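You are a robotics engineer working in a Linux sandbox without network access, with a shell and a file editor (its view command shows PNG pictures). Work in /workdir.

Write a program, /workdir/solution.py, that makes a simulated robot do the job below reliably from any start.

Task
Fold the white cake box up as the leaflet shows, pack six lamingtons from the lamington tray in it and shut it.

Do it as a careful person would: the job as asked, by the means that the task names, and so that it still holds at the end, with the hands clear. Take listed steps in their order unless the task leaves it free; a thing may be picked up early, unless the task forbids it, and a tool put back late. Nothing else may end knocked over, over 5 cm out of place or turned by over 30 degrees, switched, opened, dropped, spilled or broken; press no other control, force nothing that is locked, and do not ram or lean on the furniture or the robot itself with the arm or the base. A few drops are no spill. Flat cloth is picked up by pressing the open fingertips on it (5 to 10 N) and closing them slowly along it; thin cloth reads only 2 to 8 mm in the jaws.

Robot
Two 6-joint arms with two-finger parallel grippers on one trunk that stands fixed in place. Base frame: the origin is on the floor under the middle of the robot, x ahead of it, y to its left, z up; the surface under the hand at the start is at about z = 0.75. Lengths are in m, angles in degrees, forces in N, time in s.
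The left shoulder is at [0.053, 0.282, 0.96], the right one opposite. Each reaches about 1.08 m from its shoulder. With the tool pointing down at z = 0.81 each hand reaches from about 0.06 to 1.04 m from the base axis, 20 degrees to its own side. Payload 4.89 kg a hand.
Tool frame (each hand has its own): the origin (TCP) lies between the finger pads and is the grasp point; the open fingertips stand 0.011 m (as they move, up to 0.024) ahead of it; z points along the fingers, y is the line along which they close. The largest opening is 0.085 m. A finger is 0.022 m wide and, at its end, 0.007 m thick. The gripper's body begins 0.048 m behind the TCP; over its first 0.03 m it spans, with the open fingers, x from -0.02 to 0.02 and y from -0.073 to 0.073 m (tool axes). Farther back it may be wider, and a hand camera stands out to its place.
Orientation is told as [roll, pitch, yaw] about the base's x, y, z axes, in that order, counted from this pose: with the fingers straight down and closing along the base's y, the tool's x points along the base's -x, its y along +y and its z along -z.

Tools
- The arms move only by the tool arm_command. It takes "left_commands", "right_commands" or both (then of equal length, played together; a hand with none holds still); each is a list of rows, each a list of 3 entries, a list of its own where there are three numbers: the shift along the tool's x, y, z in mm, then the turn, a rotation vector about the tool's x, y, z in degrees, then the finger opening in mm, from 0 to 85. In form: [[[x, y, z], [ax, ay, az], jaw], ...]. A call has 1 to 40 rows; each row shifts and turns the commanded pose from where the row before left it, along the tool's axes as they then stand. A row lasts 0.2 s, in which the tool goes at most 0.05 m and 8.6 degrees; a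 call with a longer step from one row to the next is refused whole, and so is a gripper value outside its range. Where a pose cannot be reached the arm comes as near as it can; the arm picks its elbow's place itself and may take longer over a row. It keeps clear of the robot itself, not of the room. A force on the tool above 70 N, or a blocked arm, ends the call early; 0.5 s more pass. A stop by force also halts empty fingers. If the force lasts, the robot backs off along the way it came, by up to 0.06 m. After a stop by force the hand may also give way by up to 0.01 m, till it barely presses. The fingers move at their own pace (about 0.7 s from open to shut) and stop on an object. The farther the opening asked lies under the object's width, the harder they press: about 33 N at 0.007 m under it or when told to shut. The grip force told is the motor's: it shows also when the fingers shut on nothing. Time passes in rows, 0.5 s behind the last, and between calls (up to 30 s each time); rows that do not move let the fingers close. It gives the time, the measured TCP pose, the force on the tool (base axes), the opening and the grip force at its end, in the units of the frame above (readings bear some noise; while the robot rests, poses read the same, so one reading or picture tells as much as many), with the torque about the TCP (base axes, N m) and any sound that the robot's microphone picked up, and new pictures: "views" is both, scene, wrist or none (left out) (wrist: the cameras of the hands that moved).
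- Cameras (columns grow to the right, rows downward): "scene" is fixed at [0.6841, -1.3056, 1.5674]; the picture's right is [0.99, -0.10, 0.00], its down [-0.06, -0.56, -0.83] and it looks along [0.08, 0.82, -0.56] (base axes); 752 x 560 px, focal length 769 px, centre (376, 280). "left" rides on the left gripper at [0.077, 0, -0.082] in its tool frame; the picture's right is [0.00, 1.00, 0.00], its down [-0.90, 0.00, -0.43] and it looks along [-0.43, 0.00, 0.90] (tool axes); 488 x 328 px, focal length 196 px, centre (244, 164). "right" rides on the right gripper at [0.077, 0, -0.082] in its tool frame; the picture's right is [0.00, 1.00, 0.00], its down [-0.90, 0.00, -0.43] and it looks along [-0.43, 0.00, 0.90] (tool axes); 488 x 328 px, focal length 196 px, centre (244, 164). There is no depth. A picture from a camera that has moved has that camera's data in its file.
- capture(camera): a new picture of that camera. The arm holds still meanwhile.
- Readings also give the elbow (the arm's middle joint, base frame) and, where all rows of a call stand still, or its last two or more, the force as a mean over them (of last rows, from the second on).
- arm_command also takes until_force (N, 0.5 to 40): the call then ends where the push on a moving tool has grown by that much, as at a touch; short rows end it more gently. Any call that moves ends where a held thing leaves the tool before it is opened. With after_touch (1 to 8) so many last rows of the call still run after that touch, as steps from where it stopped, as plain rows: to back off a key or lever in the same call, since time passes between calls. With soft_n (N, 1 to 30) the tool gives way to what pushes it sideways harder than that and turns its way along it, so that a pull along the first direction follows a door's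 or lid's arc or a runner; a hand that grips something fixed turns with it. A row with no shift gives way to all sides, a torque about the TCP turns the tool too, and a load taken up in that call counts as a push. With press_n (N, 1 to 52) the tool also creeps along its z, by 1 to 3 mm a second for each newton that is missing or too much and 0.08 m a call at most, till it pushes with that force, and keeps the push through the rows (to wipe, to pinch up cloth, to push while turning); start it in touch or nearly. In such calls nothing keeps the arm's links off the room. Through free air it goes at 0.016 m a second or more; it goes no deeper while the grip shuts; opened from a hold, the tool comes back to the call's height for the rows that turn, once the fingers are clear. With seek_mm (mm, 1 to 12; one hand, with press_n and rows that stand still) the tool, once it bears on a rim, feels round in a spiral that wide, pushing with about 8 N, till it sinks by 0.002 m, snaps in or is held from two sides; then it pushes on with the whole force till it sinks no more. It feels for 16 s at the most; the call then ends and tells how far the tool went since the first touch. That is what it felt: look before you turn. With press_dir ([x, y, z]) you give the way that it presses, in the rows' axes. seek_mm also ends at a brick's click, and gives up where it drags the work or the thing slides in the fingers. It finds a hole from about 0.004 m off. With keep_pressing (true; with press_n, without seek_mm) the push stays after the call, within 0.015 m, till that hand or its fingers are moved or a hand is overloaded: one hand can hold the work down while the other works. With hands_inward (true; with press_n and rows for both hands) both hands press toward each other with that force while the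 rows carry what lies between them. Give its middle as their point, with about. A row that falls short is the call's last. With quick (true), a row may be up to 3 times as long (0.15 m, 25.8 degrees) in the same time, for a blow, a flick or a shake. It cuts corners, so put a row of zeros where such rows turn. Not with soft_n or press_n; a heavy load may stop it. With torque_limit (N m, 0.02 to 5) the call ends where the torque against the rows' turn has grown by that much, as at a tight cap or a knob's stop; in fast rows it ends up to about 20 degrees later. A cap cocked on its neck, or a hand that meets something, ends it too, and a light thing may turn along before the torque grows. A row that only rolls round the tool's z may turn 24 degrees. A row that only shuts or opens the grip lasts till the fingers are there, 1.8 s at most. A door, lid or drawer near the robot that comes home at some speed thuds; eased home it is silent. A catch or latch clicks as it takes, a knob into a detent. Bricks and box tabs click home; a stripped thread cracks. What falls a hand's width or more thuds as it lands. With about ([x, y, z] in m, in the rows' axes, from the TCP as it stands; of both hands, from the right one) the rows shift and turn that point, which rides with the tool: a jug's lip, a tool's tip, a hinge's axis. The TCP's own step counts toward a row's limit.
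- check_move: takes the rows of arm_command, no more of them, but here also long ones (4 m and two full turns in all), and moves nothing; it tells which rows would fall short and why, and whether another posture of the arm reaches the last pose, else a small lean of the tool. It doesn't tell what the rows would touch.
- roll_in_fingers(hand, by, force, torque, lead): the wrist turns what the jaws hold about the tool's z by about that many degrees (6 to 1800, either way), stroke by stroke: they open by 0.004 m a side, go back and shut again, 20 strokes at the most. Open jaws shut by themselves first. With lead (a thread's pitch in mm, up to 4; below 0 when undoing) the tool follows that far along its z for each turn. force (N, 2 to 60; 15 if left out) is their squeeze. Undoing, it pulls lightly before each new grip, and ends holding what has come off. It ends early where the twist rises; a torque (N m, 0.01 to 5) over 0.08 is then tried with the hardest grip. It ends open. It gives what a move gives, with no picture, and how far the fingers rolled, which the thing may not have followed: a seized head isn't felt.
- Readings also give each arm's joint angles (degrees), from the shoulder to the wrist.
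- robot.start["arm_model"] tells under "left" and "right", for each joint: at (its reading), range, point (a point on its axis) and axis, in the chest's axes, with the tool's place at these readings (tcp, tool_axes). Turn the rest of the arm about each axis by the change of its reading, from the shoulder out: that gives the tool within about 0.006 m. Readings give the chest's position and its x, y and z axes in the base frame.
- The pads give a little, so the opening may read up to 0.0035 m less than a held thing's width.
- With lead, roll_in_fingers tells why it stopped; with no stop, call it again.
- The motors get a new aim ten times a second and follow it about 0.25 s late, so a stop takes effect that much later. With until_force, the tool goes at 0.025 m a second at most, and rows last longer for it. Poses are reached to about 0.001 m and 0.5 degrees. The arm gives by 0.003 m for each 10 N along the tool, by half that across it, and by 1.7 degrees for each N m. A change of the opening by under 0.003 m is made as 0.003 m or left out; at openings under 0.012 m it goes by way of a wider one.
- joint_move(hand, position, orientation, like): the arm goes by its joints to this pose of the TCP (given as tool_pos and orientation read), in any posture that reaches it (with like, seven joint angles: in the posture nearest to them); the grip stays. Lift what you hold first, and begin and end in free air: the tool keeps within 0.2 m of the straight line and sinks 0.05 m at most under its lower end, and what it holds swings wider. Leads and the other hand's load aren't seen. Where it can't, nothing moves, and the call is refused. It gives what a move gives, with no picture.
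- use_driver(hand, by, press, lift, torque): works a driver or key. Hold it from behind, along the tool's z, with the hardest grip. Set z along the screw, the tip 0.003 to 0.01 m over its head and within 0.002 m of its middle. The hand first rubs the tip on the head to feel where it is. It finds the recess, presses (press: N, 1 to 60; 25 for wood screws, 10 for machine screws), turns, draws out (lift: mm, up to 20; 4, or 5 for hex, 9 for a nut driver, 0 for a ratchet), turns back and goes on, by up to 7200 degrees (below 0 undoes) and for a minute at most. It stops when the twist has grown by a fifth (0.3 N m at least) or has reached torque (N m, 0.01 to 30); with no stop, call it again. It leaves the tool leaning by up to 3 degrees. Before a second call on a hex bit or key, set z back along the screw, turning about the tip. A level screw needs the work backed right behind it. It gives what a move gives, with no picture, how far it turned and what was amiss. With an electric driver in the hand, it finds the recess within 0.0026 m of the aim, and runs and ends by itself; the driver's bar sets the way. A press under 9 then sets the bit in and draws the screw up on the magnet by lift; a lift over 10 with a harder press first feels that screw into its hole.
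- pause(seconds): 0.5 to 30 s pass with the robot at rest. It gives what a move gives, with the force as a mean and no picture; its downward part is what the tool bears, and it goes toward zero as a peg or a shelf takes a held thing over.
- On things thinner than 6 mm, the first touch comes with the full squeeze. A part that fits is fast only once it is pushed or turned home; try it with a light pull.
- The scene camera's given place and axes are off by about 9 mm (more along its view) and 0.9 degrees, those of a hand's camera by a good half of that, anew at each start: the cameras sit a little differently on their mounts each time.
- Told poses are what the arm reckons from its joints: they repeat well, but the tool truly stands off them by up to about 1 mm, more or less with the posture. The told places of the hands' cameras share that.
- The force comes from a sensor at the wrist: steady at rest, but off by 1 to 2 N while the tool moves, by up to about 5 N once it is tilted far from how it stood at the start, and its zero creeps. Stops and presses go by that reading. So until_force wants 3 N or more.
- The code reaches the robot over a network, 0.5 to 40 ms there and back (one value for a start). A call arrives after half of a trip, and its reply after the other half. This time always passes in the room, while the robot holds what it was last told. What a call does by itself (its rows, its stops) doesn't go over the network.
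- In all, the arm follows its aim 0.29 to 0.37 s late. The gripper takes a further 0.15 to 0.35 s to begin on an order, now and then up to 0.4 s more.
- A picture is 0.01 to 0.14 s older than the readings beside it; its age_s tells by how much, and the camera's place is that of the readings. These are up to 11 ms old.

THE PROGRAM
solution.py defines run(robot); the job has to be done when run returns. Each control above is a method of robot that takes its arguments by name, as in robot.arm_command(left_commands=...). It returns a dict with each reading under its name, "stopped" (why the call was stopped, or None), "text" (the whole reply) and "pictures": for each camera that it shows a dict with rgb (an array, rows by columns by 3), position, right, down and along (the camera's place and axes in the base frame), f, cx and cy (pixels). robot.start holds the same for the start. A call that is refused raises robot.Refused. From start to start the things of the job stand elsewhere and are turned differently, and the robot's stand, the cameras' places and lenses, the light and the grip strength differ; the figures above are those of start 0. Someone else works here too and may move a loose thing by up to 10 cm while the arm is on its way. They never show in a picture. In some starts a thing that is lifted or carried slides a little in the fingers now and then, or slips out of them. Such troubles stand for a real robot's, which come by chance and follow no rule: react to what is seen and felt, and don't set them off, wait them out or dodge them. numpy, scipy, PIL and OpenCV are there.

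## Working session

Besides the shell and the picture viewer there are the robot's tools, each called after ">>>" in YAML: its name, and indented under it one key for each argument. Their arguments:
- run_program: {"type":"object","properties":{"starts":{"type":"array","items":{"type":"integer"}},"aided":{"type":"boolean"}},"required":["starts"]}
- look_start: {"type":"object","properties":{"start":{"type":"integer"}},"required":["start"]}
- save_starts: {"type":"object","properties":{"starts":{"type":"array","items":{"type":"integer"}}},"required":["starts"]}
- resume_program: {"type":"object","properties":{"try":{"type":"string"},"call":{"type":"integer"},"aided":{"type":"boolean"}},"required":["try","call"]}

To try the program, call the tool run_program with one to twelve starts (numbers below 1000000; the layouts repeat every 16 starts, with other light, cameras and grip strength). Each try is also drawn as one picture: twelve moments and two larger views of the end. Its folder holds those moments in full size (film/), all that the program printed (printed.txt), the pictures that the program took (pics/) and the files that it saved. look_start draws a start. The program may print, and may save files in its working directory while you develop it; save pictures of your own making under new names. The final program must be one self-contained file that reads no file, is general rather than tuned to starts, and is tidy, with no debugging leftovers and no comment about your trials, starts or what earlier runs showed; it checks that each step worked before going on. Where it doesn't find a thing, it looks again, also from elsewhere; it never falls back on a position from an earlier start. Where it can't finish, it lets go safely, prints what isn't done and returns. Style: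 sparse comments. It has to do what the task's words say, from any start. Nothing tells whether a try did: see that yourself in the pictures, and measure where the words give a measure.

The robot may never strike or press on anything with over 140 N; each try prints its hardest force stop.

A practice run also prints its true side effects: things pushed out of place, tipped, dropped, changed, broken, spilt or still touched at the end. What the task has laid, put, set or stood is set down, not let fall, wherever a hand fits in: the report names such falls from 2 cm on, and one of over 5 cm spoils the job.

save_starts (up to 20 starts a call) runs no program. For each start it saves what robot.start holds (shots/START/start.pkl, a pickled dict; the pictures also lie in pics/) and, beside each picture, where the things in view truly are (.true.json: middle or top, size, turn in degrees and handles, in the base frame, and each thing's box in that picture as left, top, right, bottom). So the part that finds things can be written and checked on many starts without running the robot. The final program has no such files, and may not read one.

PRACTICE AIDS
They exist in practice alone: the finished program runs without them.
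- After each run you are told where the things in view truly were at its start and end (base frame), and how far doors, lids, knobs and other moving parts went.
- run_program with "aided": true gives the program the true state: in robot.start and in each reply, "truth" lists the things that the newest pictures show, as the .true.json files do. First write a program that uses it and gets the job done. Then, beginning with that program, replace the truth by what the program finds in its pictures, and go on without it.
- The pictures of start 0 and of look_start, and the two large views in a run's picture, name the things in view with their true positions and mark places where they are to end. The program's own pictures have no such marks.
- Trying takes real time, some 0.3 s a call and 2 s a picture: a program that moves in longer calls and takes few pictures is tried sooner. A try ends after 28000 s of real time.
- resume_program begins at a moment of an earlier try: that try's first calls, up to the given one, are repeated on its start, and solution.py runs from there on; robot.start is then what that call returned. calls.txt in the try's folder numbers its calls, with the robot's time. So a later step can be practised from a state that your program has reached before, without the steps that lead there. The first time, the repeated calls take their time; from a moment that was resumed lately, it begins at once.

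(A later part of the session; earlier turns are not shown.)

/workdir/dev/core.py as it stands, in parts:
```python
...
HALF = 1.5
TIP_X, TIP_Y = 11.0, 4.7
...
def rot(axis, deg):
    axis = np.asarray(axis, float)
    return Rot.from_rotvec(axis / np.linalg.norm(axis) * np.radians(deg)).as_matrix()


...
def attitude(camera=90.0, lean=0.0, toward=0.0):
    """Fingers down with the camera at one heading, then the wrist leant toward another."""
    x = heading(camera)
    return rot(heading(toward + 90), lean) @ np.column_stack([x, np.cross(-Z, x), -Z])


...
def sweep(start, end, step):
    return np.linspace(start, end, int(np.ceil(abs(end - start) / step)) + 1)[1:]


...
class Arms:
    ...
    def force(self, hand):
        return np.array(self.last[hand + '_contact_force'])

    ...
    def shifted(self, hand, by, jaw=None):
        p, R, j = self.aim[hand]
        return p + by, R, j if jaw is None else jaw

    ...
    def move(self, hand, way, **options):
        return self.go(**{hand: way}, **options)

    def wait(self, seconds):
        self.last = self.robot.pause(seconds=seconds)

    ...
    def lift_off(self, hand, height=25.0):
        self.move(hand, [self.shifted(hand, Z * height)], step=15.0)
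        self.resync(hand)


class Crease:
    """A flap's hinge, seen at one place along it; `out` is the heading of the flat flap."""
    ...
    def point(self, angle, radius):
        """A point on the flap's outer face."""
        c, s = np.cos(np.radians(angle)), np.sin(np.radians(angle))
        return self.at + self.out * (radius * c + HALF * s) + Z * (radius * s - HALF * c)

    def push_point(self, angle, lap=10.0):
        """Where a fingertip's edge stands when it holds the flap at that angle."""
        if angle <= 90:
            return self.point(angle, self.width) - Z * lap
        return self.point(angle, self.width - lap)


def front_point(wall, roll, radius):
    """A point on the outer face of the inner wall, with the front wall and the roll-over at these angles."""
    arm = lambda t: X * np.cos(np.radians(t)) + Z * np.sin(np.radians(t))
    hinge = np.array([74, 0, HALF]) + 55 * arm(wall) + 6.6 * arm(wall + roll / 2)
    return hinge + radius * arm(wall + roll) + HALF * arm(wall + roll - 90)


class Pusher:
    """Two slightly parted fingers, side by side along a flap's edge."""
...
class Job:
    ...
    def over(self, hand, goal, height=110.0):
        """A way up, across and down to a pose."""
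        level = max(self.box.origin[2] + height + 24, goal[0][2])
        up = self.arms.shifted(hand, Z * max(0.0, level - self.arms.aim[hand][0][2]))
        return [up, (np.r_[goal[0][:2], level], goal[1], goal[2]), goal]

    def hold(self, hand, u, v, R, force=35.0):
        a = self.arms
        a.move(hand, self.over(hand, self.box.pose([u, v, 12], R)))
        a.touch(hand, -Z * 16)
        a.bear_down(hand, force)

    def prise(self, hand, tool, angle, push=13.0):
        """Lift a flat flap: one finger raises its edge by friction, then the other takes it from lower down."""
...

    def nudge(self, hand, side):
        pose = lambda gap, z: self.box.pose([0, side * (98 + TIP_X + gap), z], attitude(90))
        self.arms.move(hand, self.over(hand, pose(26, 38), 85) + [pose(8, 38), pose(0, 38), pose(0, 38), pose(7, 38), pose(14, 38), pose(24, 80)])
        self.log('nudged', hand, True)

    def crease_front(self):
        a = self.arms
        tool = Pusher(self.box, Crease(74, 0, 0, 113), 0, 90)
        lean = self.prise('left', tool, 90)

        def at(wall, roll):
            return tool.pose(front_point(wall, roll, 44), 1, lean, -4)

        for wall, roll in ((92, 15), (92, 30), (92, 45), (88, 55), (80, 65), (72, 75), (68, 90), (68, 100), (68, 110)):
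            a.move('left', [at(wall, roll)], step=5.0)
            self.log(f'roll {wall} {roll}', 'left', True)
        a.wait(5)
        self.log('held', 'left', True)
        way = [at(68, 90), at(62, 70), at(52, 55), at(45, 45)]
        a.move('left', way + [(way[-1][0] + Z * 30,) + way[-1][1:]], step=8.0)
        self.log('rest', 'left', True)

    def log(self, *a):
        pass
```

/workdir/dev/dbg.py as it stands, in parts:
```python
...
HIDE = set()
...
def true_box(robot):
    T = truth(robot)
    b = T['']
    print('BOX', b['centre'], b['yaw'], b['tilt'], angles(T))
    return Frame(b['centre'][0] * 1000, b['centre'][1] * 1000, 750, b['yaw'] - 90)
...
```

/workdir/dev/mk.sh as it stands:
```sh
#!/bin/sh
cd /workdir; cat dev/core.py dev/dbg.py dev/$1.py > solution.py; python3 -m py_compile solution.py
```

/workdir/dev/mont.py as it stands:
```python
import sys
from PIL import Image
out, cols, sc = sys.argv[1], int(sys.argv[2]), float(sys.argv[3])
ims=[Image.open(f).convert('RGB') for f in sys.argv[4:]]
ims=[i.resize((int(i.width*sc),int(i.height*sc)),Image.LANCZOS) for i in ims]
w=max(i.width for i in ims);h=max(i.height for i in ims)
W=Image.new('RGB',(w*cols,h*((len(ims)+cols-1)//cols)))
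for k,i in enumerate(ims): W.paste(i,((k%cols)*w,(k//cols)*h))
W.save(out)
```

```bash
cd /workdir
python3 - <<'E'
s=open('dev/core.py').read()
i=s.index('    def nudge'); k=s.index('    def log(self, *a)')
s=s[:i]+'''    def straddle(self, wall, roll, lean=25.0, radius=42.0, jaw=None):
        """One finger on the inner wall's outer face, the other outside the front wall."""
        R = attitude(90, lean, 0)
        across = R[:, 1] * np.sign(R[0, 1])
        p = front_point(wall, roll, radius)
        normal = front_point(wall, roll, radius) - front_point(wall, roll, radius, 0)
        p = p + across * TIP_Y * np.clip(0.5 + 2 * (normal / HALF) @ across, 0, 1)
        jaw = (76 - p[0]) / across[0] if jaw is None else jaw
        return self.box.pose(p + across * jaw / 2, R, jaw)

    def raise_front(self):
        a = self.arms
        tool = Pusher(self.box, Crease(74, 0, 0, 113), 0, 90)
        lean = self.prise('left', tool, 90)
        way = [tool.pose(tool.crease.push_point(t), 1, lean, -4) for t in sweep(90, 36, 12)]
        a.move('left', way + [(way[-1][0] + self.box.R @ [25, 0, 25],) + way[-1][1:]])
        self.log('rest', 'left', True)
        start = self.straddle(30, 0, jaw=46)
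        a.move('left', [(start[0] + self.box.R @ [20, 0, 30],) + start[1:], start])
        a.move('left', [self.straddle(w, np.interp(w, [60, 90], [0, 12]), jaw=46) for w in sweep(30, 90, 8)])
        self.log('up', 'left', True)
        for roll in (30, 45, 60, 70, 78):
            a.move('left', [self.straddle(91, roll, jaw=46)], step=5.0)
            self.log(f'roll {roll}', 'left', True)

    def square_side(self, side):
        R = attitude(90, 30, 180)
        pose = lambda gap, z: self.box.pose([25, side * (98 + TIP_X + gap), z], R)
        clear = self.box.pose([-70, side * 135, 95], R)
        self.arms.move('right', self.over('right', clear, 95) + [pose(26, 70), pose(24, 42), pose(9, 42)])
        for g in (4, 0, -1.5):
            self.arms.move('right', [pose(g, 42)], step=3.0)
            self.log(f'side {g}', None, True)
        self.arms.move('right', [pose(8, 42), pose(24, 42), pose(26, 70), clear])
        self.log('left it', None, True)

    def roll_in(self):
        a = self.arms
        for roll in (90, 105, 120, 135, 150, 165, 180):
            a.move('left', [self.straddle(90, roll, np.interp(roll, [80, 140], [25, 0]), np.interp(roll, [90, 180], [42, 34]))], step=4.0)
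            self.log(f'roll {roll}', 'left', True)

'''+s[k:]
s=s.replace("def front_point(wall, roll, radius):","def front_point(wall, roll, radius, off=HALF):").replace("+ HALF * arm(wall + roll - 90)","+ off * arm(wall + roll - 90)")
open('dev/core.py','w').write(s)
E
cat > dev/x3.py <<'E'
def run(robot):
    HIDE.update(['lbe','rbe'])
    a = Arms(robot)
    j = Job(a, true_box(robot))
    a.lift_off('left', 35)
    a.move('left', j.over('left', j.box.pose([200, 0, 110], attitude(0))))
    j.box = true_box(robot)
    j.hold('right', -45, 0, attitude(90, 35, 180))
    j.raise_front()
    a.lift_off('right', 40)
    j.square_side(-1)
    j.square_side(1)
    true_box(robot)
    j.roll_in()
    true_box(robot)
E
dev/mk.sh x3
```

```text
(no output)
```

>>> resume_program:
  try: "017_start11"
  call: 95
  aided: true

```text
start 11: the program ran to its end; ended at 177 s after 114 calls; force stops 0; side effects: cake box front is still touched; cake box inner is still touched; picture: runs/022_start11/film.png
truly, at the start (base frame, m): white cake box middle [0.712, -0.152, 0.751], turned -173.0 degrees; lamington middle [0.648, 0.213, 0.769], turned -121.0 degrees; white cake box inside top [0.712, -0.154, 0.753], turned -173.0 degrees; lamington middle [0.681, 0.281, 0.769], turned -113.0 degrees; lamington middle [0.818, 0.215, 0.769], turned -110.0 degrees; lamington middle [0.749, 0.248, 0.769], turned -118.0 degrees; lamington middle [0.785, 0.147, 0.769], turned -119.0 degrees; lamington middle [0.716, 0.18, 0.769], turned -112.0 degrees; white cake box right side middle [0.588, -0.167, 0.751], turned to 0.0 degrees (shut 90.0, open 0.0); white cake box right back ear middle [0.6, -0.266, 0.751], turned to 0.0 degrees (shut 90.0, open 0.0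); white cake box right front ear middle [0.577, -0.067, 0.751], turned to -0.0 degrees (shut 90.0, open 0.0); white cake box back wall middle [0.723, -0.253, 0.751], turned to -0.0 degrees (shut 90.0, open 0.0); white cake box front wall middle [0.7, -0.051, 0.751], turned to -0.0 degrees (shut 90.0, open 0.0); white cake box right lid wing middle [0.623, -0.365, 0.751], turned to 0.0 degrees (shut 90.0, open 0.0); white cake box wall top middle [0.697, -0.021, 0.751], turned to -0.0 degrees (shut 90.0, open 0.0); white cake box inner wall middle [0.693, 0.01, 0.751], turned to -0.0 degrees (shut 90.0, open 0.0)
truly, at the end (base frame, m): white cake box middle [0.71, -0.187, 0.751], turned -180.0 degrees; lamington middle [0.648, 0.213, 0.769], turned -121.0 degrees; white cake box inside top [0.71, -0.189, 0.753], turned -180.0 degrees; lamington middle [0.681, 0.281, 0.769], turned -113.0 degrees; lamington middle [0.818, 0.215, 0.769], turned -110.0 degrees; lamington middle [0.749, 0.248, 0.769], turned -118.0 degrees; lamington middle [0.785, 0.147, 0.769], turned -119.0 degrees; lamington middle [0.716, 0.18, 0.769], turned -112.0 degrees; white cake box wall top middle [0.709, -0.117, 0.809], turned to 39.2 degrees (shut 90.0, open 0.0); white cake box inner wall middle [0.709, -0.145, 0.805], turned to 64.1 degrees (shut 90.0, open 0.0); white cake box front wall middle [0.709, -0.114, 0.779], turned to 91.3 degrees (shut 90.0, open 0.0); white cake box left front ear middle [0.781, -0.131, 0.779], turned to 121.4 degrees (shut 90.0, open 0.0); white cake box right front ear middle [0.638, -0.122, 0.782], turned to 100.8 degrees (shut 90.0, open 0.0); white cake box right back ear middle [0.64, -0.26, 0.782], turned to 85.9 degrees (shut 90.0, open 0.0);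 white cake box left side middle [0.807, -0.187, 0.779], turned to 88.8 degrees (shut 90.0, open 0.0); white cake box right side middle [0.61, -0.188, 0.779], turned to 83.8 degrees (shut 90.0, open 0.0)
truly, parts that move: white cake box right side turns from 90 (shut) to 0 (open) degrees: 0 at the start, 0 to 92 on the way, 83.8 at the end; white cake box right back ear turns from 90 (shut) to 0 (open) degrees: 0 at the start, 0 to 86.1 on the way, 85.9 at the end; white cake box right front ear turns from 90 (shut) to 0 (open) degrees: -0 at the start, -0 to 126.8 on the way, 100.8 at the end; white cake box back wall turns from 90 (shut) to 0 (open) degrees: -0 at the start, -0 to 0.3 on the way, 0 at the end; white cake box front wall turns from 90 (shut) to 0 (open) degrees: -0 at the start, -1 to 99.7 on the way, 91.3 at the end; white cake box right lid wing turns from 90 (shut) to 0 (open) degrees: 0 at the start, 0 to 0.1 on the way, 0.1 at the end; white cake box wall top turns from 90 (shut) to 0 (open) degrees: -0 at the start, -0 to 59.4 on the way, 39.2 at the end; white cake box inner wall turns from 90 (shut) to 0 (open) degrees: -0 at the start, -0 to 64.1 on the way, 64.1 at the end
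 [  25.3 -110.4   43.4] F[-2.2 -6.3  0.8] fw=98.0 iw=11.7 lfe=134.9 ls=76.2 rs=71.2 wt=49.6
156s side -1.5 l [47.9  0.5 61.8] F[0.2 2.6 4.7] j46.4 r [  25.2 -109.6   43.5] F[-1.9 -6.3  0.5] fw=97.7 iw=11.7 lfe=135.1 ls=76.8 rs=71.2 wt=50.0
159s left it l [47.9  0.  62. ] F[-0.4  1.2  4.6] j46.4 r [ -69.  -135.2   94.5] F[-1.3 -1.4 -0.9] fw=97.5 iw=11.0 lfe=122.8 ls=72.9 rfe=123.9 rs=71.6 wt=50.4
MISS right [ 2.1  2.3 14.4] [-2.2 -0.4 35.4]
MISS right [-0.6  1.9 14.2] [-11.9  -1.8  37.8]
164s side 4 l [48.6  0.3 62.3] F[ 1.1 -0.3  4.1] j46.8 r [ 27.2 113.3  56.4] F[-1.6 11.9 37.8] fw=90.5 iw=10.4 lfe=114.7 ls=73.6 rfe=90.3 rs=92.0 wt=59.4
MISS right [-1.4  1.8 14.3] [-15.  -2.  38.]
165s side 0 l [48.7 -0.2 62.5] F[ 1.  -1.3  4.2] j46.8 r [ 27.2 110.2  56.5] F[-1.7 15.  38. ] fw=90.5 iw=9.9 lfe=113.8 ls=73.8 rfe=90.3 rs=92.0 wt=59.1
MISS right [-2.6  1.7 14.3] [-19.2  -1.9  39.4]
166s side -1.5 l [48.8 -0.2 62.6] F[ 1.6 -1.8  3.9] j46.4 r [ 27.1 110.   56.5] F[-1.6 19.2 39.4] fw=90.5 iw=9.9 lfe=113.8 ls=73.8 rfe=90.3 rs=92.0 wt=59.2
168s left it l [47.6  0.  62.1] F[0.5 1.7 5.1] j46.4 r [-69.  135.   94.6] F[-0.7 -1.7 -1.3] fw=91.5 iw=11.5 lfe=113.1 ls=74.3 rfe=99.5 rs=82.3 wt=56.0
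BOX [0.707, -0.201, 0.751] -180.0 0 fw=91.5 iw=11.5 lfe=113.1 ls=74.3 rfe=99.5 rs=82.3 wt=56.0
169s roll 90 l [49.1 -0.4 58.2] F[-3.   0.2 10.8] j54.0 fw=91.4 iw=18.2 lfe=115.4 ls=76.2 rfe=99.3 rs=82.6 wt=56.2
MISS left [ 0.3 -3.8  9.9] [-2.9 -5.2 19. ]
171s roll 105 l [48.3 -0.2 55.9] F[-5.1  3.  19. ] j51.6 fw=91.3 iw=27.1 lfe=119.1 ls=79.2 rfe=99.1 rs=83.1 wt=56.0
MISS left [ 0.7 -4.5 15.5] [-3.1 -4.8 27.3]
172s roll 120 l [49.5 -0.8 54.3] F[-4.7  3.2 27.3] j45.6 fw=91.8 iw=40.6 lfe=122.0 ls=83.8 rfe=103.6 rs=83.4 wt=51.8
MISS left [ 1.2 -7.9 21.9] [ -4.2 -10.   38.6]
174s roll 135 l [49.  -1.2 55. ] F[-9.9  4.4 38.6] j40.0 fw=91.7 iw=45.8 lfe=122.7 ls=85.6 rfe=103.3 rs=83.8 wt=50.0
MISS left [  1.6 -10.9  26.6] [ -2.7 -16.6  45.2]
175s roll 150 l [49.6 -1.7 54.6] F[-16.6   3.   45.2] j35.6 fw=91.5 iw=57.6 lfe=121.6 ls=86.4 rfe=103.4 rs=83.8 wt=41.5
MISS left [  2.3 -11.2  29. ] [ -1.9 -19.7  49.4]
176s roll 165 l [53.8 -2.4 54. ] F[-19.7   2.2  49.4] j35.6 fw=91.3 iw=59.9 lfe=121.6 ls=87.5 rfe=100.9 rs=83.8 wt=41.1
MISS left [  2.8 -10.7  28.9] [ -0.3 -18.7  49. ]
177s roll 180 l [58.8 -3.  52.9] F[-18.7   0.6  49. ] j35.2 fw=91.3 iw=63.8 lfe=121.4 ls=88.8 rfe=100.9 rs=83.8 wt=39.4
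BOX [0.71, -0.187, 0.751] -180.0 0 fw=91.3 iw=64.1 lfe=121.4 ls=88.8 rfe=100.8 rs=83.8 wt=39.2
```

```bash
cd /workdir && head -22 runs/022_start11/printed.txt
```

```text
BOX [0.717, -0.19, 0.752] -179.0 0 lfe=81.8 ls=70.9 rfe=79.8 rs=71.2
BOX [0.717, -0.19, 0.752] -179.0 0 lfe=81.8 ls=70.9 rfe=79.8 rs=71.2
126s load l [200.5  -2.2  -0.1] F[12.9  0.2  0.4] j19.6
135s folded l [ 88.1   1.3 107.7] F[1.5 0.3 0.2] j20.0
137s rest l [203.3   1.3  84.5] F[-0.7 -0.1 -0.1] j20.0 fw=38.6 ls=70.9 rs=71.2
143s up l [90.8  0.2 92.1] F[1.5 0.5 0.6] j45.6 fw=91.2 iw=5.1 lfe=92.7 ls=70.9 rfe=92.7 rs=71.2 wt=5.8
144s roll 30 l [76.1 -0.1 88.2] F[1.6 0.2 3.3] j46.0 fw=95.5 iw=8.4 lfe=106.6 ls=70.9 rfe=106.9 rs=71.2 wt=9.9
145s roll 45 l [66.2 -0.2 82.1] F[1.3 1.  5. ] j46.0 fw=97.5 iw=13.0 lfe=115.2 ls=70.1 rfe=115.5 rs=70.3 wt=16.1
147s roll 60 l [56.7 -0.1 74.3] F[1.2 0.7 4.7] j46.0 fw=98.2 iw=13.3 lfe=117.0 ls=68.9 rfe=117.0 rs=68.9 wt=29.5
148s roll 70 l [51.6 -0.2 68.6] F[ 1.  -0.2  6.1] j46.4 fw=98.9 iw=13.3 lfe=120.2 ls=68.5 rfe=120.1 rs=68.5 wt=37.9
149s roll 78 l [48.4 -0.3 64.3] F[ 0.4 -0.3  7.6] j46.8 fw=99.7 iw=13.6 lfe=125.7 ls=69.4 rfe=125.7 rs=69.3 wt=43.4
MISS right [ -0.5   0.8 -14.9] [ 1.5 -1.8 -2.2]
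154s side 4 l [47.8  0.5 61.9] F[0.3 2.5 4.8] j46.4 r [  25.2 -114.9   43. ] F[-1.8 -6.3  1.1] fw=98.4 iw=12.0 lfe=133.4 ls=75.1 rfe=125.9 rs=71.0 wt=49.1
156s side 0 l [47.8  0.5 61.9] F[0.4 2.6 4.9] j46.4 r [  25.3 -110.4   43.4] F[-2.2 -6.3  0.8] fw=98.0 iw=11.7 lfe=134.9 ls=76.2 rs=71.2 wt=49.6
156s side -1.5 l [47.9  0.5 61.8] F[0.2 2.6 4.7] j46.4 r [  25.2 -109.6   43.5] F[-1.9 -6.3  0.5] fw=97.7 iw=11.7 lfe=135.1 ls=76.8 rs=71.2 wt=50.0
159s left it l [47.9  0.  62. ] F[-0.4  1.2  4.6] j46.4 r [ -69.  -135.2   94.5] F[-1.3 -1.4 -0.9] fw=97.5 iw=11.0 lfe=122.8 ls=72.9 rfe=123.9 rs=71.6 wt=50.4
MISS right [ 2.1  2.3 14.4] [-2.2 -0.4 35.4]
MISS right [-0.6  1.9 14.2] [-11.9  -1.8  37.8]
164s side 4 l [48.6  0.3 62.3] F[ 1.1 -0.3  4.1] j46.8 r [ 27.2 113.3  56.4] F[-1.6 11.9 37.8] fw=90.5 iw=10.4 lfe=114.7 ls=73.6 rfe=90.3 rs=92.0 wt=59.4
MISS right [-1.4  1.8 14.3] [-15.  -2.  38.]
165s side 0 l [48.7 -0.2 62.5] F[ 1.  -1.3  4.2] j46.8 r [ 27.2 110.2  56.5] F[-1.7 15.  38. ] fw=90.5 iw=9.9 lfe=113.8 ls=73.8 rfe=90.3 rs=92.0 wt=59.1
MISS right [-2.6  1.7 14.3] [-19.2  -1.9  39.4]
```

View /workdir/runs/022_start11/film.png

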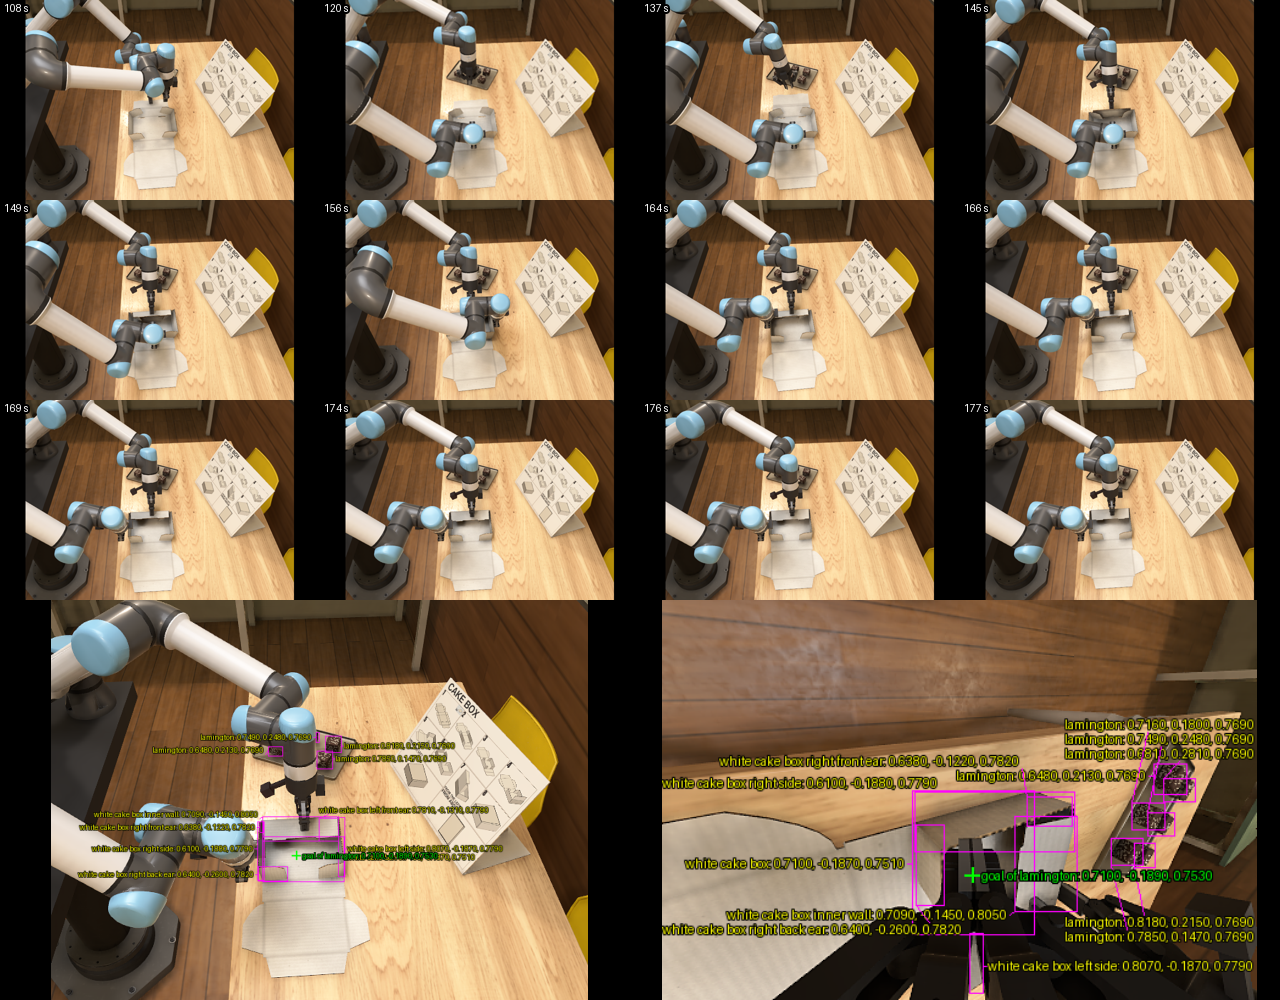

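```bash
cd /workdir && python3 - <<'E'
s=open('dev/core.py').read()
i=s.index('    def straddle'); k=s.index('    def log(self, *a)')
s=s[:i]+'''    def nudge(self, hand, side):
        pose = lambda gap, z: self.box.pose([0, side * (98 + TIP_X + gap), z], attitude(90))
        self.arms.move(hand, self.over(hand, pose(26, 38), 85) + [pose(8, 38), pose(0, 38), pose(0, 38), pose(7, 38), pose(14, 38), pose(24, 80)])
        self.log('nudged', hand, True)

    def straddle(self, wall, roll, radius=42.0, lean=None):
        """One finger on the inner wall's outer face, the other behind the front wall."""
        p = front_point(wall, roll, radius)
        normal = (p - front_point(wall, roll, radius, 0)) / HALF
        if lean is None:
            q = Crease(74, 0, 0, 55).point(wall, min(46.0, p[2] - HALF))
            lean = np.degrees(np.arctan2(p[2] - q[2], q[0] - p[0]))
            jaw = np.linalg.norm(q - p)
        else:
            jaw = 46.0
        across = rot(Y, lean) @ X
        shift = TIP_Y * np.clip(0.5 + 2 * normal @ across, 0, 1)
        return self.box.pose(p + across * (jaw + shift) / 2, attitude(90, lean, 0), jaw - shift)

    def raise_front(self):
        a = self.arms
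        tool = Pusher(self.box, Crease(74, 0, 0, 113), 0, 90)
        lean = self.prise('left', tool, 90)
        way = [tool.pose(tool.crease.push_point(t), 1, lean, -4) for t in sweep(90, 32, 12)]
        a.move('left', way + [(way[-1][0] + self.box.R @ [20, 0, 30],) + way[-1][1:]])
        self.log('rest', 'left', True)
        start = self.straddle(28, 0, lean=25)
        a.move('left', [(start[0] + self.box.R @ [20, 0, 30],) + start[1:], start])
        a.move('left', [self.straddle(w, np.interp(w, [60, 90], [0, 12]), lean=25) for w in sweep(28, 90, 8)])
        self.log('up', 'left', True)
        for wall, roll in ((90, 30), (90, 45), (89, 60), (88, 75), (87, 90)):
            a.move('left', [self.straddle(wall, roll, lean=25)], step=5.0)
            self.log(f'roll {roll}', 'left', True)
        a.wait(4)

    def roll_in(self):
        a = self.arms
        for wall, roll, r in ((75, 72, 44), (62, 58, 46), (66, 75, 46), (72, 88, 45), (80, 86, 44), (87, 82, 43), (87, 95, 42), (87, 110, 41), (87, 125, 40), (88, 140, 38), (89, 155, 36), (90, 170, 34)):
            a.move('left', [self.straddle(wall, roll, r)], step=4.0)
            self.log(f'roll {wall} {roll}', 'left', True)
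            if a.force('left')[2] > 25:
                break

'''+s[k:]
open('dev/core.py','w').write(s)
E
cat > dev/x3.py <<'E'
def run(robot):
    HIDE.update(['lbe','rbe'])
    a = Arms(robot)
    j = Job(a, true_box(robot))
    a.lift_off('left', 35)
    a.move('left', j.over('left', j.box.pose([200, 0, 110], attitude(0))))
    j.box = true_box(robot)
    j.hold('right', -45, 0, attitude(90, 35, 180))
    j.raise_front()
    j.roll_in()
    true_box(robot)
E
dev/mk.sh x3;  grep -n -E " 11[4-6]\." runs/018_start11/calls.txt
```

```text
103:103 115.4 s arm_command
104:104 115.4 s capture
105:105 115.4 s capture
106:106 115.4 s capture
107:107 116.7 s arm_command
```

>>> resume_program:
  try: "018_start11"
  call: 106
  aided: true

```text
start 11: the program ran to its end; ended at 178 s after 97 calls; force stops 0; side effects: cake box is still touched; cake box front is still touched; cake box inner is still touched; picture: runs/023_start11/film.png
truly, at the start (base frame, m): white cake box middle [0.712, -0.152, 0.751], turned -173.0 degrees; lamington middle [0.648, 0.213, 0.769], turned -121.0 degrees; white cake box inside top [0.712, -0.154, 0.753], turned -173.0 degrees; lamington middle [0.681, 0.281, 0.769], turned -113.0 degrees; lamington middle [0.818, 0.215, 0.769], turned -110.0 degrees; lamington middle [0.749, 0.248, 0.769], turned -118.0 degrees; lamington middle [0.785, 0.147, 0.769], turned -119.0 degrees; lamington middle [0.716, 0.18, 0.769], turned -112.0 degrees; white cake box right side middle [0.588, -0.167, 0.751], turned to 0.0 degrees (shut 90.0, open 0.0); white cake box right back ear middle [0.6, -0.266, 0.751], turned to 0.0 degrees (shut 90.0, open 0.0); white cake box right front ear middle [0.577, -0.067, 0.751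], turned to -0.0 degrees (shut 90.0, open 0.0); white cake box back wall middle [0.723, -0.253, 0.751], turned to -0.0 degrees (shut 90.0, open 0.0); white cake box front wall middle [0.7, -0.051, 0.751], turned to -0.0 degrees (shut 90.0, open 0.0); white cake box right lid wing middle [0.623, -0.365, 0.751], turned to 0.0 degrees (shut 90.0, open 0.0); white cake box wall top middle [0.697, -0.021, 0.751], turned to -0.0 degrees (shut 90.0, open 0.0); white cake box inner wall middle [0.693, 0.01, 0.751], turned to -0.0 degrees (shut 90.0, open 0.0)
truly, at the end (base frame, m): white cake box middle [0.719, -0.191, 0.751], turned -179.0 degrees; lamington middle [0.648, 0.213, 0.769], turned -121.0 degrees; white cake box inside top [0.719, -0.193, 0.753], turned -179.0 degrees; lamington middle [0.681, 0.282, 0.769], turned -113.0 degrees; lamington middle [0.818, 0.215, 0.769], turned -110.0 degrees; lamington middle [0.749, 0.248, 0.769], turned -118.0 degrees; lamington middle [0.785, 0.147, 0.769], turned -119.0 degrees; lamington middle [0.716, 0.18, 0.769], turned -112.0 degrees; white cake box wall top middle [0.717, -0.117, 0.809], turned to 41.4 degrees (shut 90.0, open 0.0); white cake box inner wall middle [0.718, -0.146, 0.81], turned to 54.4 degrees (shut 90.0, open 0.0); white cake box front wall middle [0.717, -0.116, 0.779], turned to 87.6 degrees (shut 90.0, open 0.0); white cake box back wall middle [0.722, -0.293, 0.752], turned to 0.0 degrees (shut 90.0, open 0.0); white cake box right back ear middle [0.649, -0.266, 0.783], turned to 86.1 degrees (shut 90.0, open 0.0); white cake box left back ear middle [0.793, -0.263, 0.783], turned to 84.7 degrees (shut 90.0, open 0.0); white cake box right front ear middle [0.646, -0.124, 0.783], turned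 to 93.6 degrees (shut 90.0, open 0.0); white cake box left front ear middle [0.789, -0.121, 0.783], turned to 93.6 degrees (shut 90.0, open 0.0)
truly, parts that move: white cake box right side turns from 90 (shut) to 0 (open) degrees: 0 at the start, 0 to 80.1 on the way, 80 at the end; white cake box right back ear turns from 90 (shut) to 0 (open) degrees: 0 at the start, 0 to 86.1 on the way, 86.1 at the end; white cake box right front ear turns from 90 (shut) to 0 (open) degrees: -0 at the start, -0 to 116.9 on the way, 93.6 at the end; white cake box back wall turns from 90 (shut) to 0 (open) degrees: -0 at the start, -0 to 0.3 on the way, 0 at the end; white cake box front wall turns from 90 (shut) to 0 (open) degrees: -0 at the start, -1 to 95.4 on the way, 87.6 at the end; white cake box right lid wing turns from 90 (shut) to 0 (open) degrees: 0 at the start, 0 to 0.1 on the way, 0.1 at the end; white cake box wall top turns from 90 (shut) to 0 (open) degrees: -0 at the start, -0 to 50.8 on the way, 41.4 at the end; white cake box inner wall turns from 90 (shut) to 0 (open) degrees: -0 at the start, -0 to 54.4 on the way, 54.4 at the end
9 108. ] F[1.5 0.2 0.6] j20.0
143s rest l [201.7   1.6  82.6] F[-0.3  0.4  0. ] j20.0 fw=38.7 ls=78.1 rs=76.9
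148s up l [88.6  0.5 93.8] F[ 1.5 -0.2  1.5] j40.8 fw=90.7 iw=5.2 lfe=91.3 ls=76.9 rfe=91.5 rs=75.2 wt=5.9
150s roll 30 l [75.4  0.4 90.7] F[1.9 0.4 3.1] j40.8 fw=93.5 iw=9.1 lfe=104.9 ls=76.8 rfe=103.2 rs=75.2 wt=10.6
151s roll 45 l [65.5  0.3 85.5] F[2.5 0.4 3.9] j41.2 fw=94.9 iw=13.2 lfe=112.0 ls=76.3 rfe=108.9 rs=75.0 wt=17.1
152s roll 60 l [58.3  0.6 78. ] F[ 2.  -0.8  5.1] j41.2 fw=94.9 iw=13.2 lfe=112.2 ls=76.3 rfe=109.0 rs=74.2 wt=29.8
153s roll 75 l [53.2  0.5 68.5] F[ 0.6 -0.6  5.9] j45.6 fw=95.4 iw=13.2 lfe=115.3 ls=75.4 rfe=111.9 rs=74.3 wt=43.1
155s roll 90 l [50.3  0.6 61.3] F[ 0.3 -0.2 10. ] j46.4 fw=95.3 iw=18.3 lfe=115.9 ls=76.2 rfe=116.0 rs=76.1 wt=48.3
161s roll 75 72 l [68.2  0.4 66.3] F[-0.1  0.7  2.2] j55.3 fw=87.6 iw=10.4 lfe=92.4 ls=76.8 rfe=92.4 rs=76.7 wt=35.7
  TXT the left forearm leant on something, up to 10 N
163s roll 62 58 l [86.9  0.7 70.2] F[-0.9  0.5  2.7] j58.4 fw=70.8 iw=8.4 lfe=84.0 ls=76.8 rfe=84.0 rs=76.7 wt=30.2
  TXT the left forearm leant on something, up to 6 N
165s roll 66 75 l [76.8  0.8 66.4] F[0.  0.8 2.6] j58.4 fw=82.5 iw=8.8 lfe=87.4 ls=76.5 rfe=87.4 rs=76.4 wt=32.8
166s roll 72 88 l [67.7  0.6 63. ] F[ 0.5 -0.7  3.9] j54.9 fw=91.7 iw=11.7 lfe=100.1 ls=77.1 rfe=100.2 rs=77.0 wt=39.0
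168s roll 80 86 l [61.4  0.4 61.5] F[1.8 0.3 3.1] j54.9 fw=93.6 iw=13.2 lfe=106.3 ls=77.4 rfe=106.2 rs=77.5 wt=45.2
169s roll 87 82 l [54.5  0.3 61.7] F[ 1.6 -1.3  4.3] j53.6 fw=93.6 iw=15.6 lfe=107.6 ls=77.8 rfe=107.5 rs=77.9 wt=47.0
170s roll 87 95 l [53.8  0.4 60.3] F[-0.5  0.1  9.5] j52.0 fw=93.6 iw=21.3 lfe=110.0 ls=79.3 rfe=109.9 rs=79.3 wt=50.5
MISS left [-0.3 -3.4  9.2] [-0.2 -6.3 14.6]
172s roll 87 110 l [51.1  0.4 58.3] F[-6.3  0.3 14.6] j49.1 fw=92.3 iw=40.7 lfe=108.4 ls=80.0 rfe=108.2 rs=80.0 wt=43.1
MISS left [-0.2 -2.6 14.5] [-2.1 -1.  24.6]
173s roll 87 125 l [54.3  0.1 54.8] F[-1.   2.1 24.6] j45.2 fw=90.1 iw=52.7 lfe=104.5 rfe=104.3 wt=38.0
175s roll 88 140 l [59.7  0.5 38.1] F[ 2.1 -0.3 10.5] j39.3 fw=91.7 iw=43.9 lfe=99.9 rfe=99.9 wt=40.9
MISS left [-0.3 -0.9  7.8] [-0.5  2.  13.6]
177s roll 89 155 l [62.8  0.3 35.1] F[ 2.   0.5 13.6] j35.2 fw=90.6 iw=50.6 lfe=98.0 rfe=98.0 wt=40.8
MISS left [-0.2 -2.5  8.7] [-0.4 -2.2 14.7]
178s roll 90 170 l [65.1  0.2 33.9] F[-2.2  0.4 14.7] j35.2 fw=87.7 iw=54.2 lfe=93.8 rfe=93.7 wt=41.4
BOX [0.719, -0.191, 0.751] -179.0 0 fw=87.7 iw=54.3 lfe=93.6 rfe=93.6 wt=41.4
```

```bash
cd /workdir && head -12 runs/023_start11/printed.txt
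```

```text
BOX [0.717, -0.19, 0.752] -179.0 0 lfe=81.7 ls=79.7 rfe=79.8 rs=79.3
BOX [0.717, -0.19, 0.752] -179.0 0 lfe=81.7 rfe=79.8 rs=79.3
131s load l [199.4  -2.1  -0. ] F[14.2  0.1  0.2] j19.6
141s folded l [ 86.8   1.9 108. ] F[1.5 0.2 0.6] j20.0
143s rest l [201.7   1.6  82.6] F[-0.3  0.4  0. ] j20.0 fw=38.7 ls=78.1 rs=76.9
148s up l [88.6  0.5 93.8] F[ 1.5 -0.2  1.5] j40.8 fw=90.7 iw=5.2 lfe=91.3 ls=76.9 rfe=91.5 rs=75.2 wt=5.9
150s roll 30 l [75.4  0.4 90.7] F[1.9 0.4 3.1] j40.8 fw=93.5 iw=9.1 lfe=104.9 ls=76.8 rfe=103.2 rs=75.2 wt=10.6
151s roll 45 l [65.5  0.3 85.5] F[2.5 0.4 3.9] j41.2 fw=94.9 iw=13.2 lfe=112.0 ls=76.3 rfe=108.9 rs=75.0 wt=17.1
152s roll 60 l [58.3  0.6 78. ] F[ 2.  -0.8  5.1] j41.2 fw=94.9 iw=13.2 lfe=112.2 ls=76.3 rfe=109.0 rs=74.2 wt=29.8
153s roll 75 l [53.2  0.5 68.5] F[ 0.6 -0.6  5.9] j45.6 fw=95.4 iw=13.2 lfe=115.3 ls=75.4 rfe=111.9 rs=74.3 wt=43.1
155s roll 90 l [50.3  0.6 61.3] F[ 0.3 -0.2 10. ] j46.4 fw=95.3 iw=18.3 lfe=115.9 ls=76.2 rfe=116.0 rs=76.1 wt=48.3
161s roll 75 72 l [68.2  0.4 66.3] F[-0.1  0.7  2.2] j55.3 fw=87.6 iw=10.4 lfe=92.4 ls=76.8 rfe=92.4 rs=76.7 wt=35.7
```

```bash
cd /workdir && ls runs/023_start11/pics | grep png | tail -12; f=$(ls runs/023_start11/pics/*_left.png | tail -6); g=$(ls runs/023_start11/pics/*_right.png | tail -6); python3 dev/mont.py /tmp/m.png 3 1 $f $g
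```

```text
217_scene.png
218_left.png
219_right.png
221_scene.png
222_left.png
223_right.png
225_scene.png
226_left.png
227_right.png
228_scene.png
229_left.png
230_right.png
```

View /tmp/m.png

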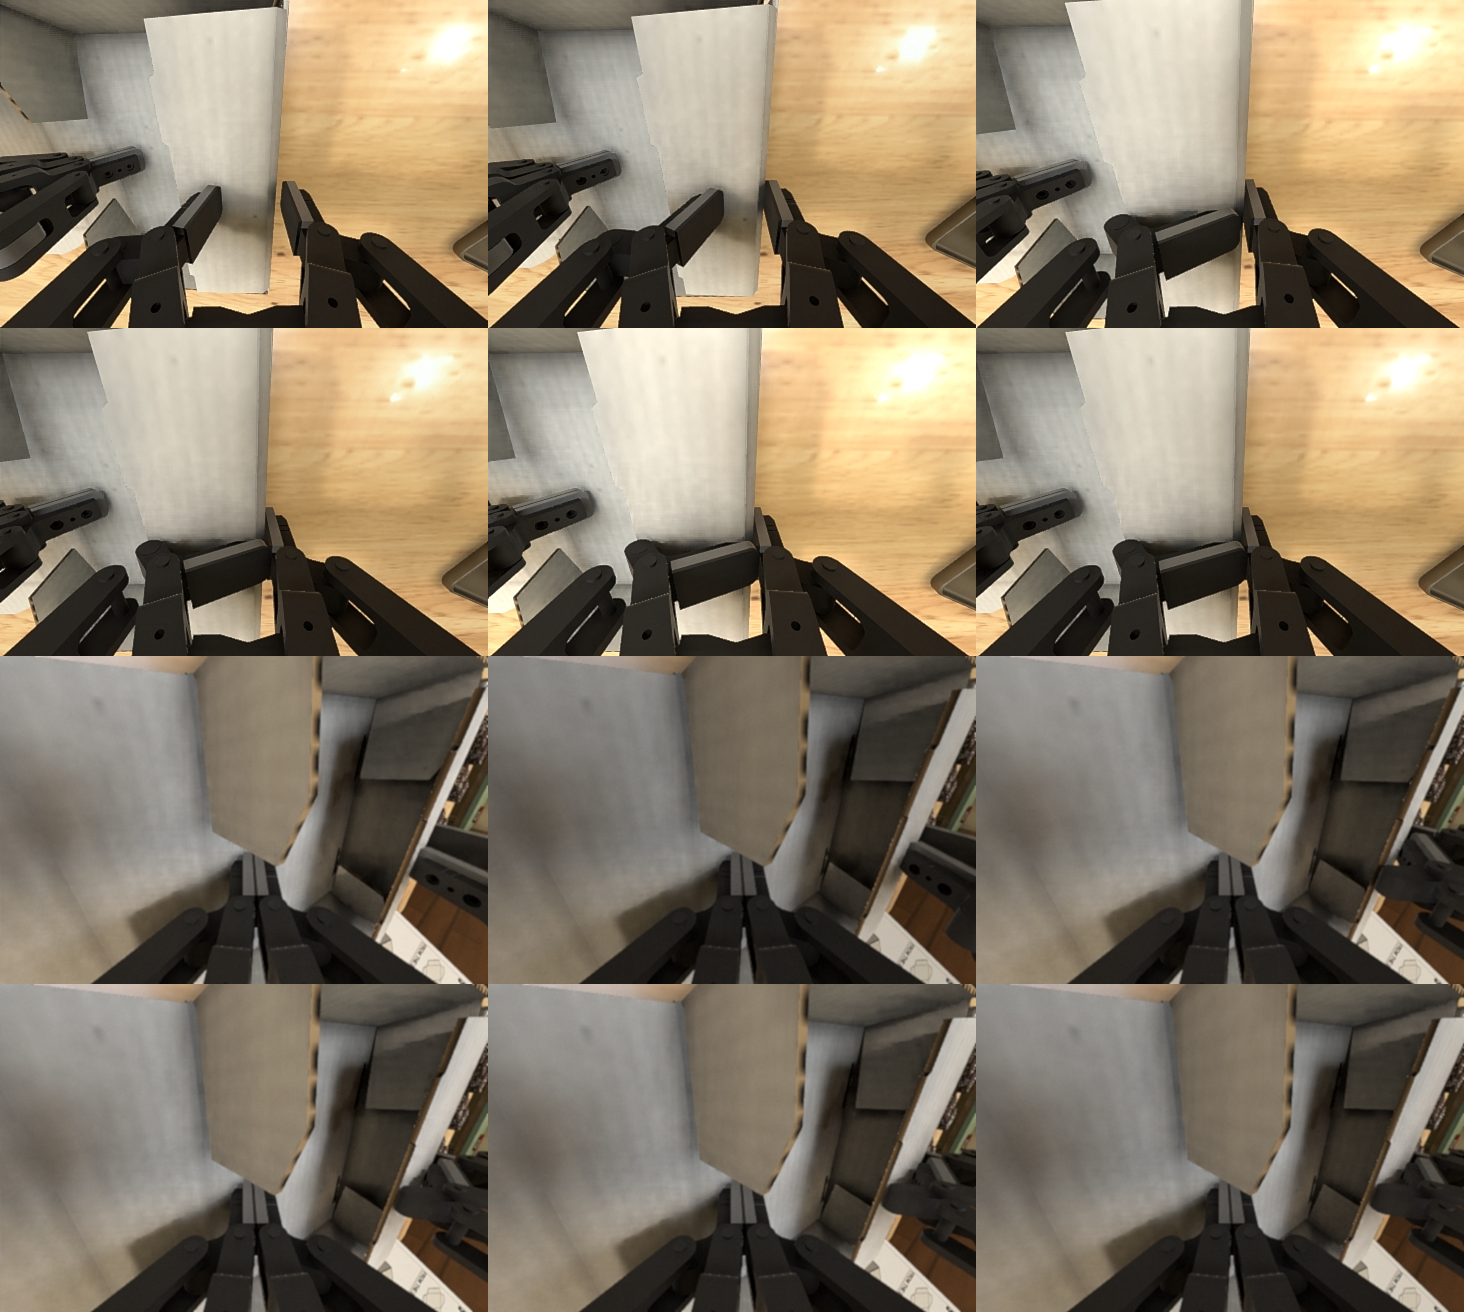

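```bash
cd /workdir
python3 - <<'E'
s=open('dev/core.py').read()
i=s.index('    def nudge'); k=s.index('    def log(self, *a)')
s=s[:i]+'''    def pinch_side(self, side, u=-10.0):
        """Stand a side upright between the right hand's pads, which then hold the box."""
        a, R = self.arms, attitude(180, 20, 180)
        pose = lambda inner, jaw, z: self.box.pose([u, side * (inner + jaw / 2), z], R, jaw)
        a.move('right', self.over('right', pose(86, 44, 75), 75) + [pose(86, 44, 9)])
        a.move('right', [pose(91, 38, 9), pose(93, 30, 9), pose(94, 22, 9), pose(94, 14, 9), pose(96.5, 0, 9), pose(96.5, 0, 9)])
        self.log('pinched', None, True)

    def let_go(self, hand, jaw=30.0, rise=70.0):
        a = self.arms
        a.move(hand, [a.shifted(hand, 0, jaw)])
        a.move(hand, [a.shifted(hand, Z * rise)])

    def raise_front(self):
        a = self.arms
        tool = Pusher(self.box, Crease(74, 0, 0, 113), 0, 90)
        lean = self.prise('left', tool, 90)
        way = [tool.pose(tool.crease.push_point(t), 1, lean, -4) for t in sweep(90, 32, 12)]
        a.move('left', way + [(way[-1][0] + self.box.R @ [20, 0, 30],) + way[-1][1:]])
        self.log('rest', 'left', True)

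    def hook_front(self):
        a, flap, R = self.arms, Crease(74, 0, 0, 113), attitude(90)
        shut = lambda p: self.box.pose(p + X * TIP_Y, R)
        start = shut(flap.push_point(28))
        a.move('left', [(start[0] + self.box.R @ [15, 0, 30],) + start[1:], start])
        a.move('left', [shut(flap.push_point(t)) for t in sweep(28, 90, 8)])
        self.log('up', 'left', True)
        for wall, roll in ((90, 15), (90, 30), (90, 45), (89, 60), (88, 72), (87, 84)):
            a.move('left', [shut(front_point(wall, roll, 44))], step=5.0)
            self.log(f'roll {roll}', 'left', True)

    def straddle(self, roll, radius, jaw=None):
        """One finger on the inner wall's outer face, the other behind the front wall."""
        p = front_point(89, roll, radius)
        jaw = 76.5 - p[0] if jaw is None else jaw
        return self.box.pose(p + X * jaw / 2, attitude(90), jaw)

    def roll_in(self):
        a = self.arms
        for jaw in (0, 8, 16, 24, 32, 40, 48):
            a.move('left', [self.straddle(88, 44 - jaw / 16, jaw)], step=4.0)
            self.log(f'open {jaw}', 'left', True)
        for roll, r in ((100, 41), (115, 40), (130, 38), (145, 36), (160, 34), (172, 33)):
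            a.move('left', [self.straddle(roll, r)], step=4.0)
            self.log(f'roll {roll}', 'left', True)
            if a.force('left')[2] > 22:
                break

'''+s[k:]
open('dev/core.py','w').write(s)
E
cat > dev/x3.py <<'E'
def run(robot):
    HIDE.update(['lbe','rbe'])
    a = Arms(robot)
    j = Job(a, true_box(robot))
    a.lift_off('right', 45)
    j.pinch_side(-1)
    true_box(robot)
    j.hook_front()
    j.let_go('right')
    j.log('let go', None, True)
    j.pinch_side(1)
    true_box(robot)
    j.roll_in()
    true_box(robot)
E
dev/mk.sh x3;  grep -n -E " 14[2-4]\." runs/023_start11/calls.txt
```

```text
123:123 142.6 s arm_command
124:124 142.7 s capture
125:125 142.7 s capture
126:126 142.7 s capture
```

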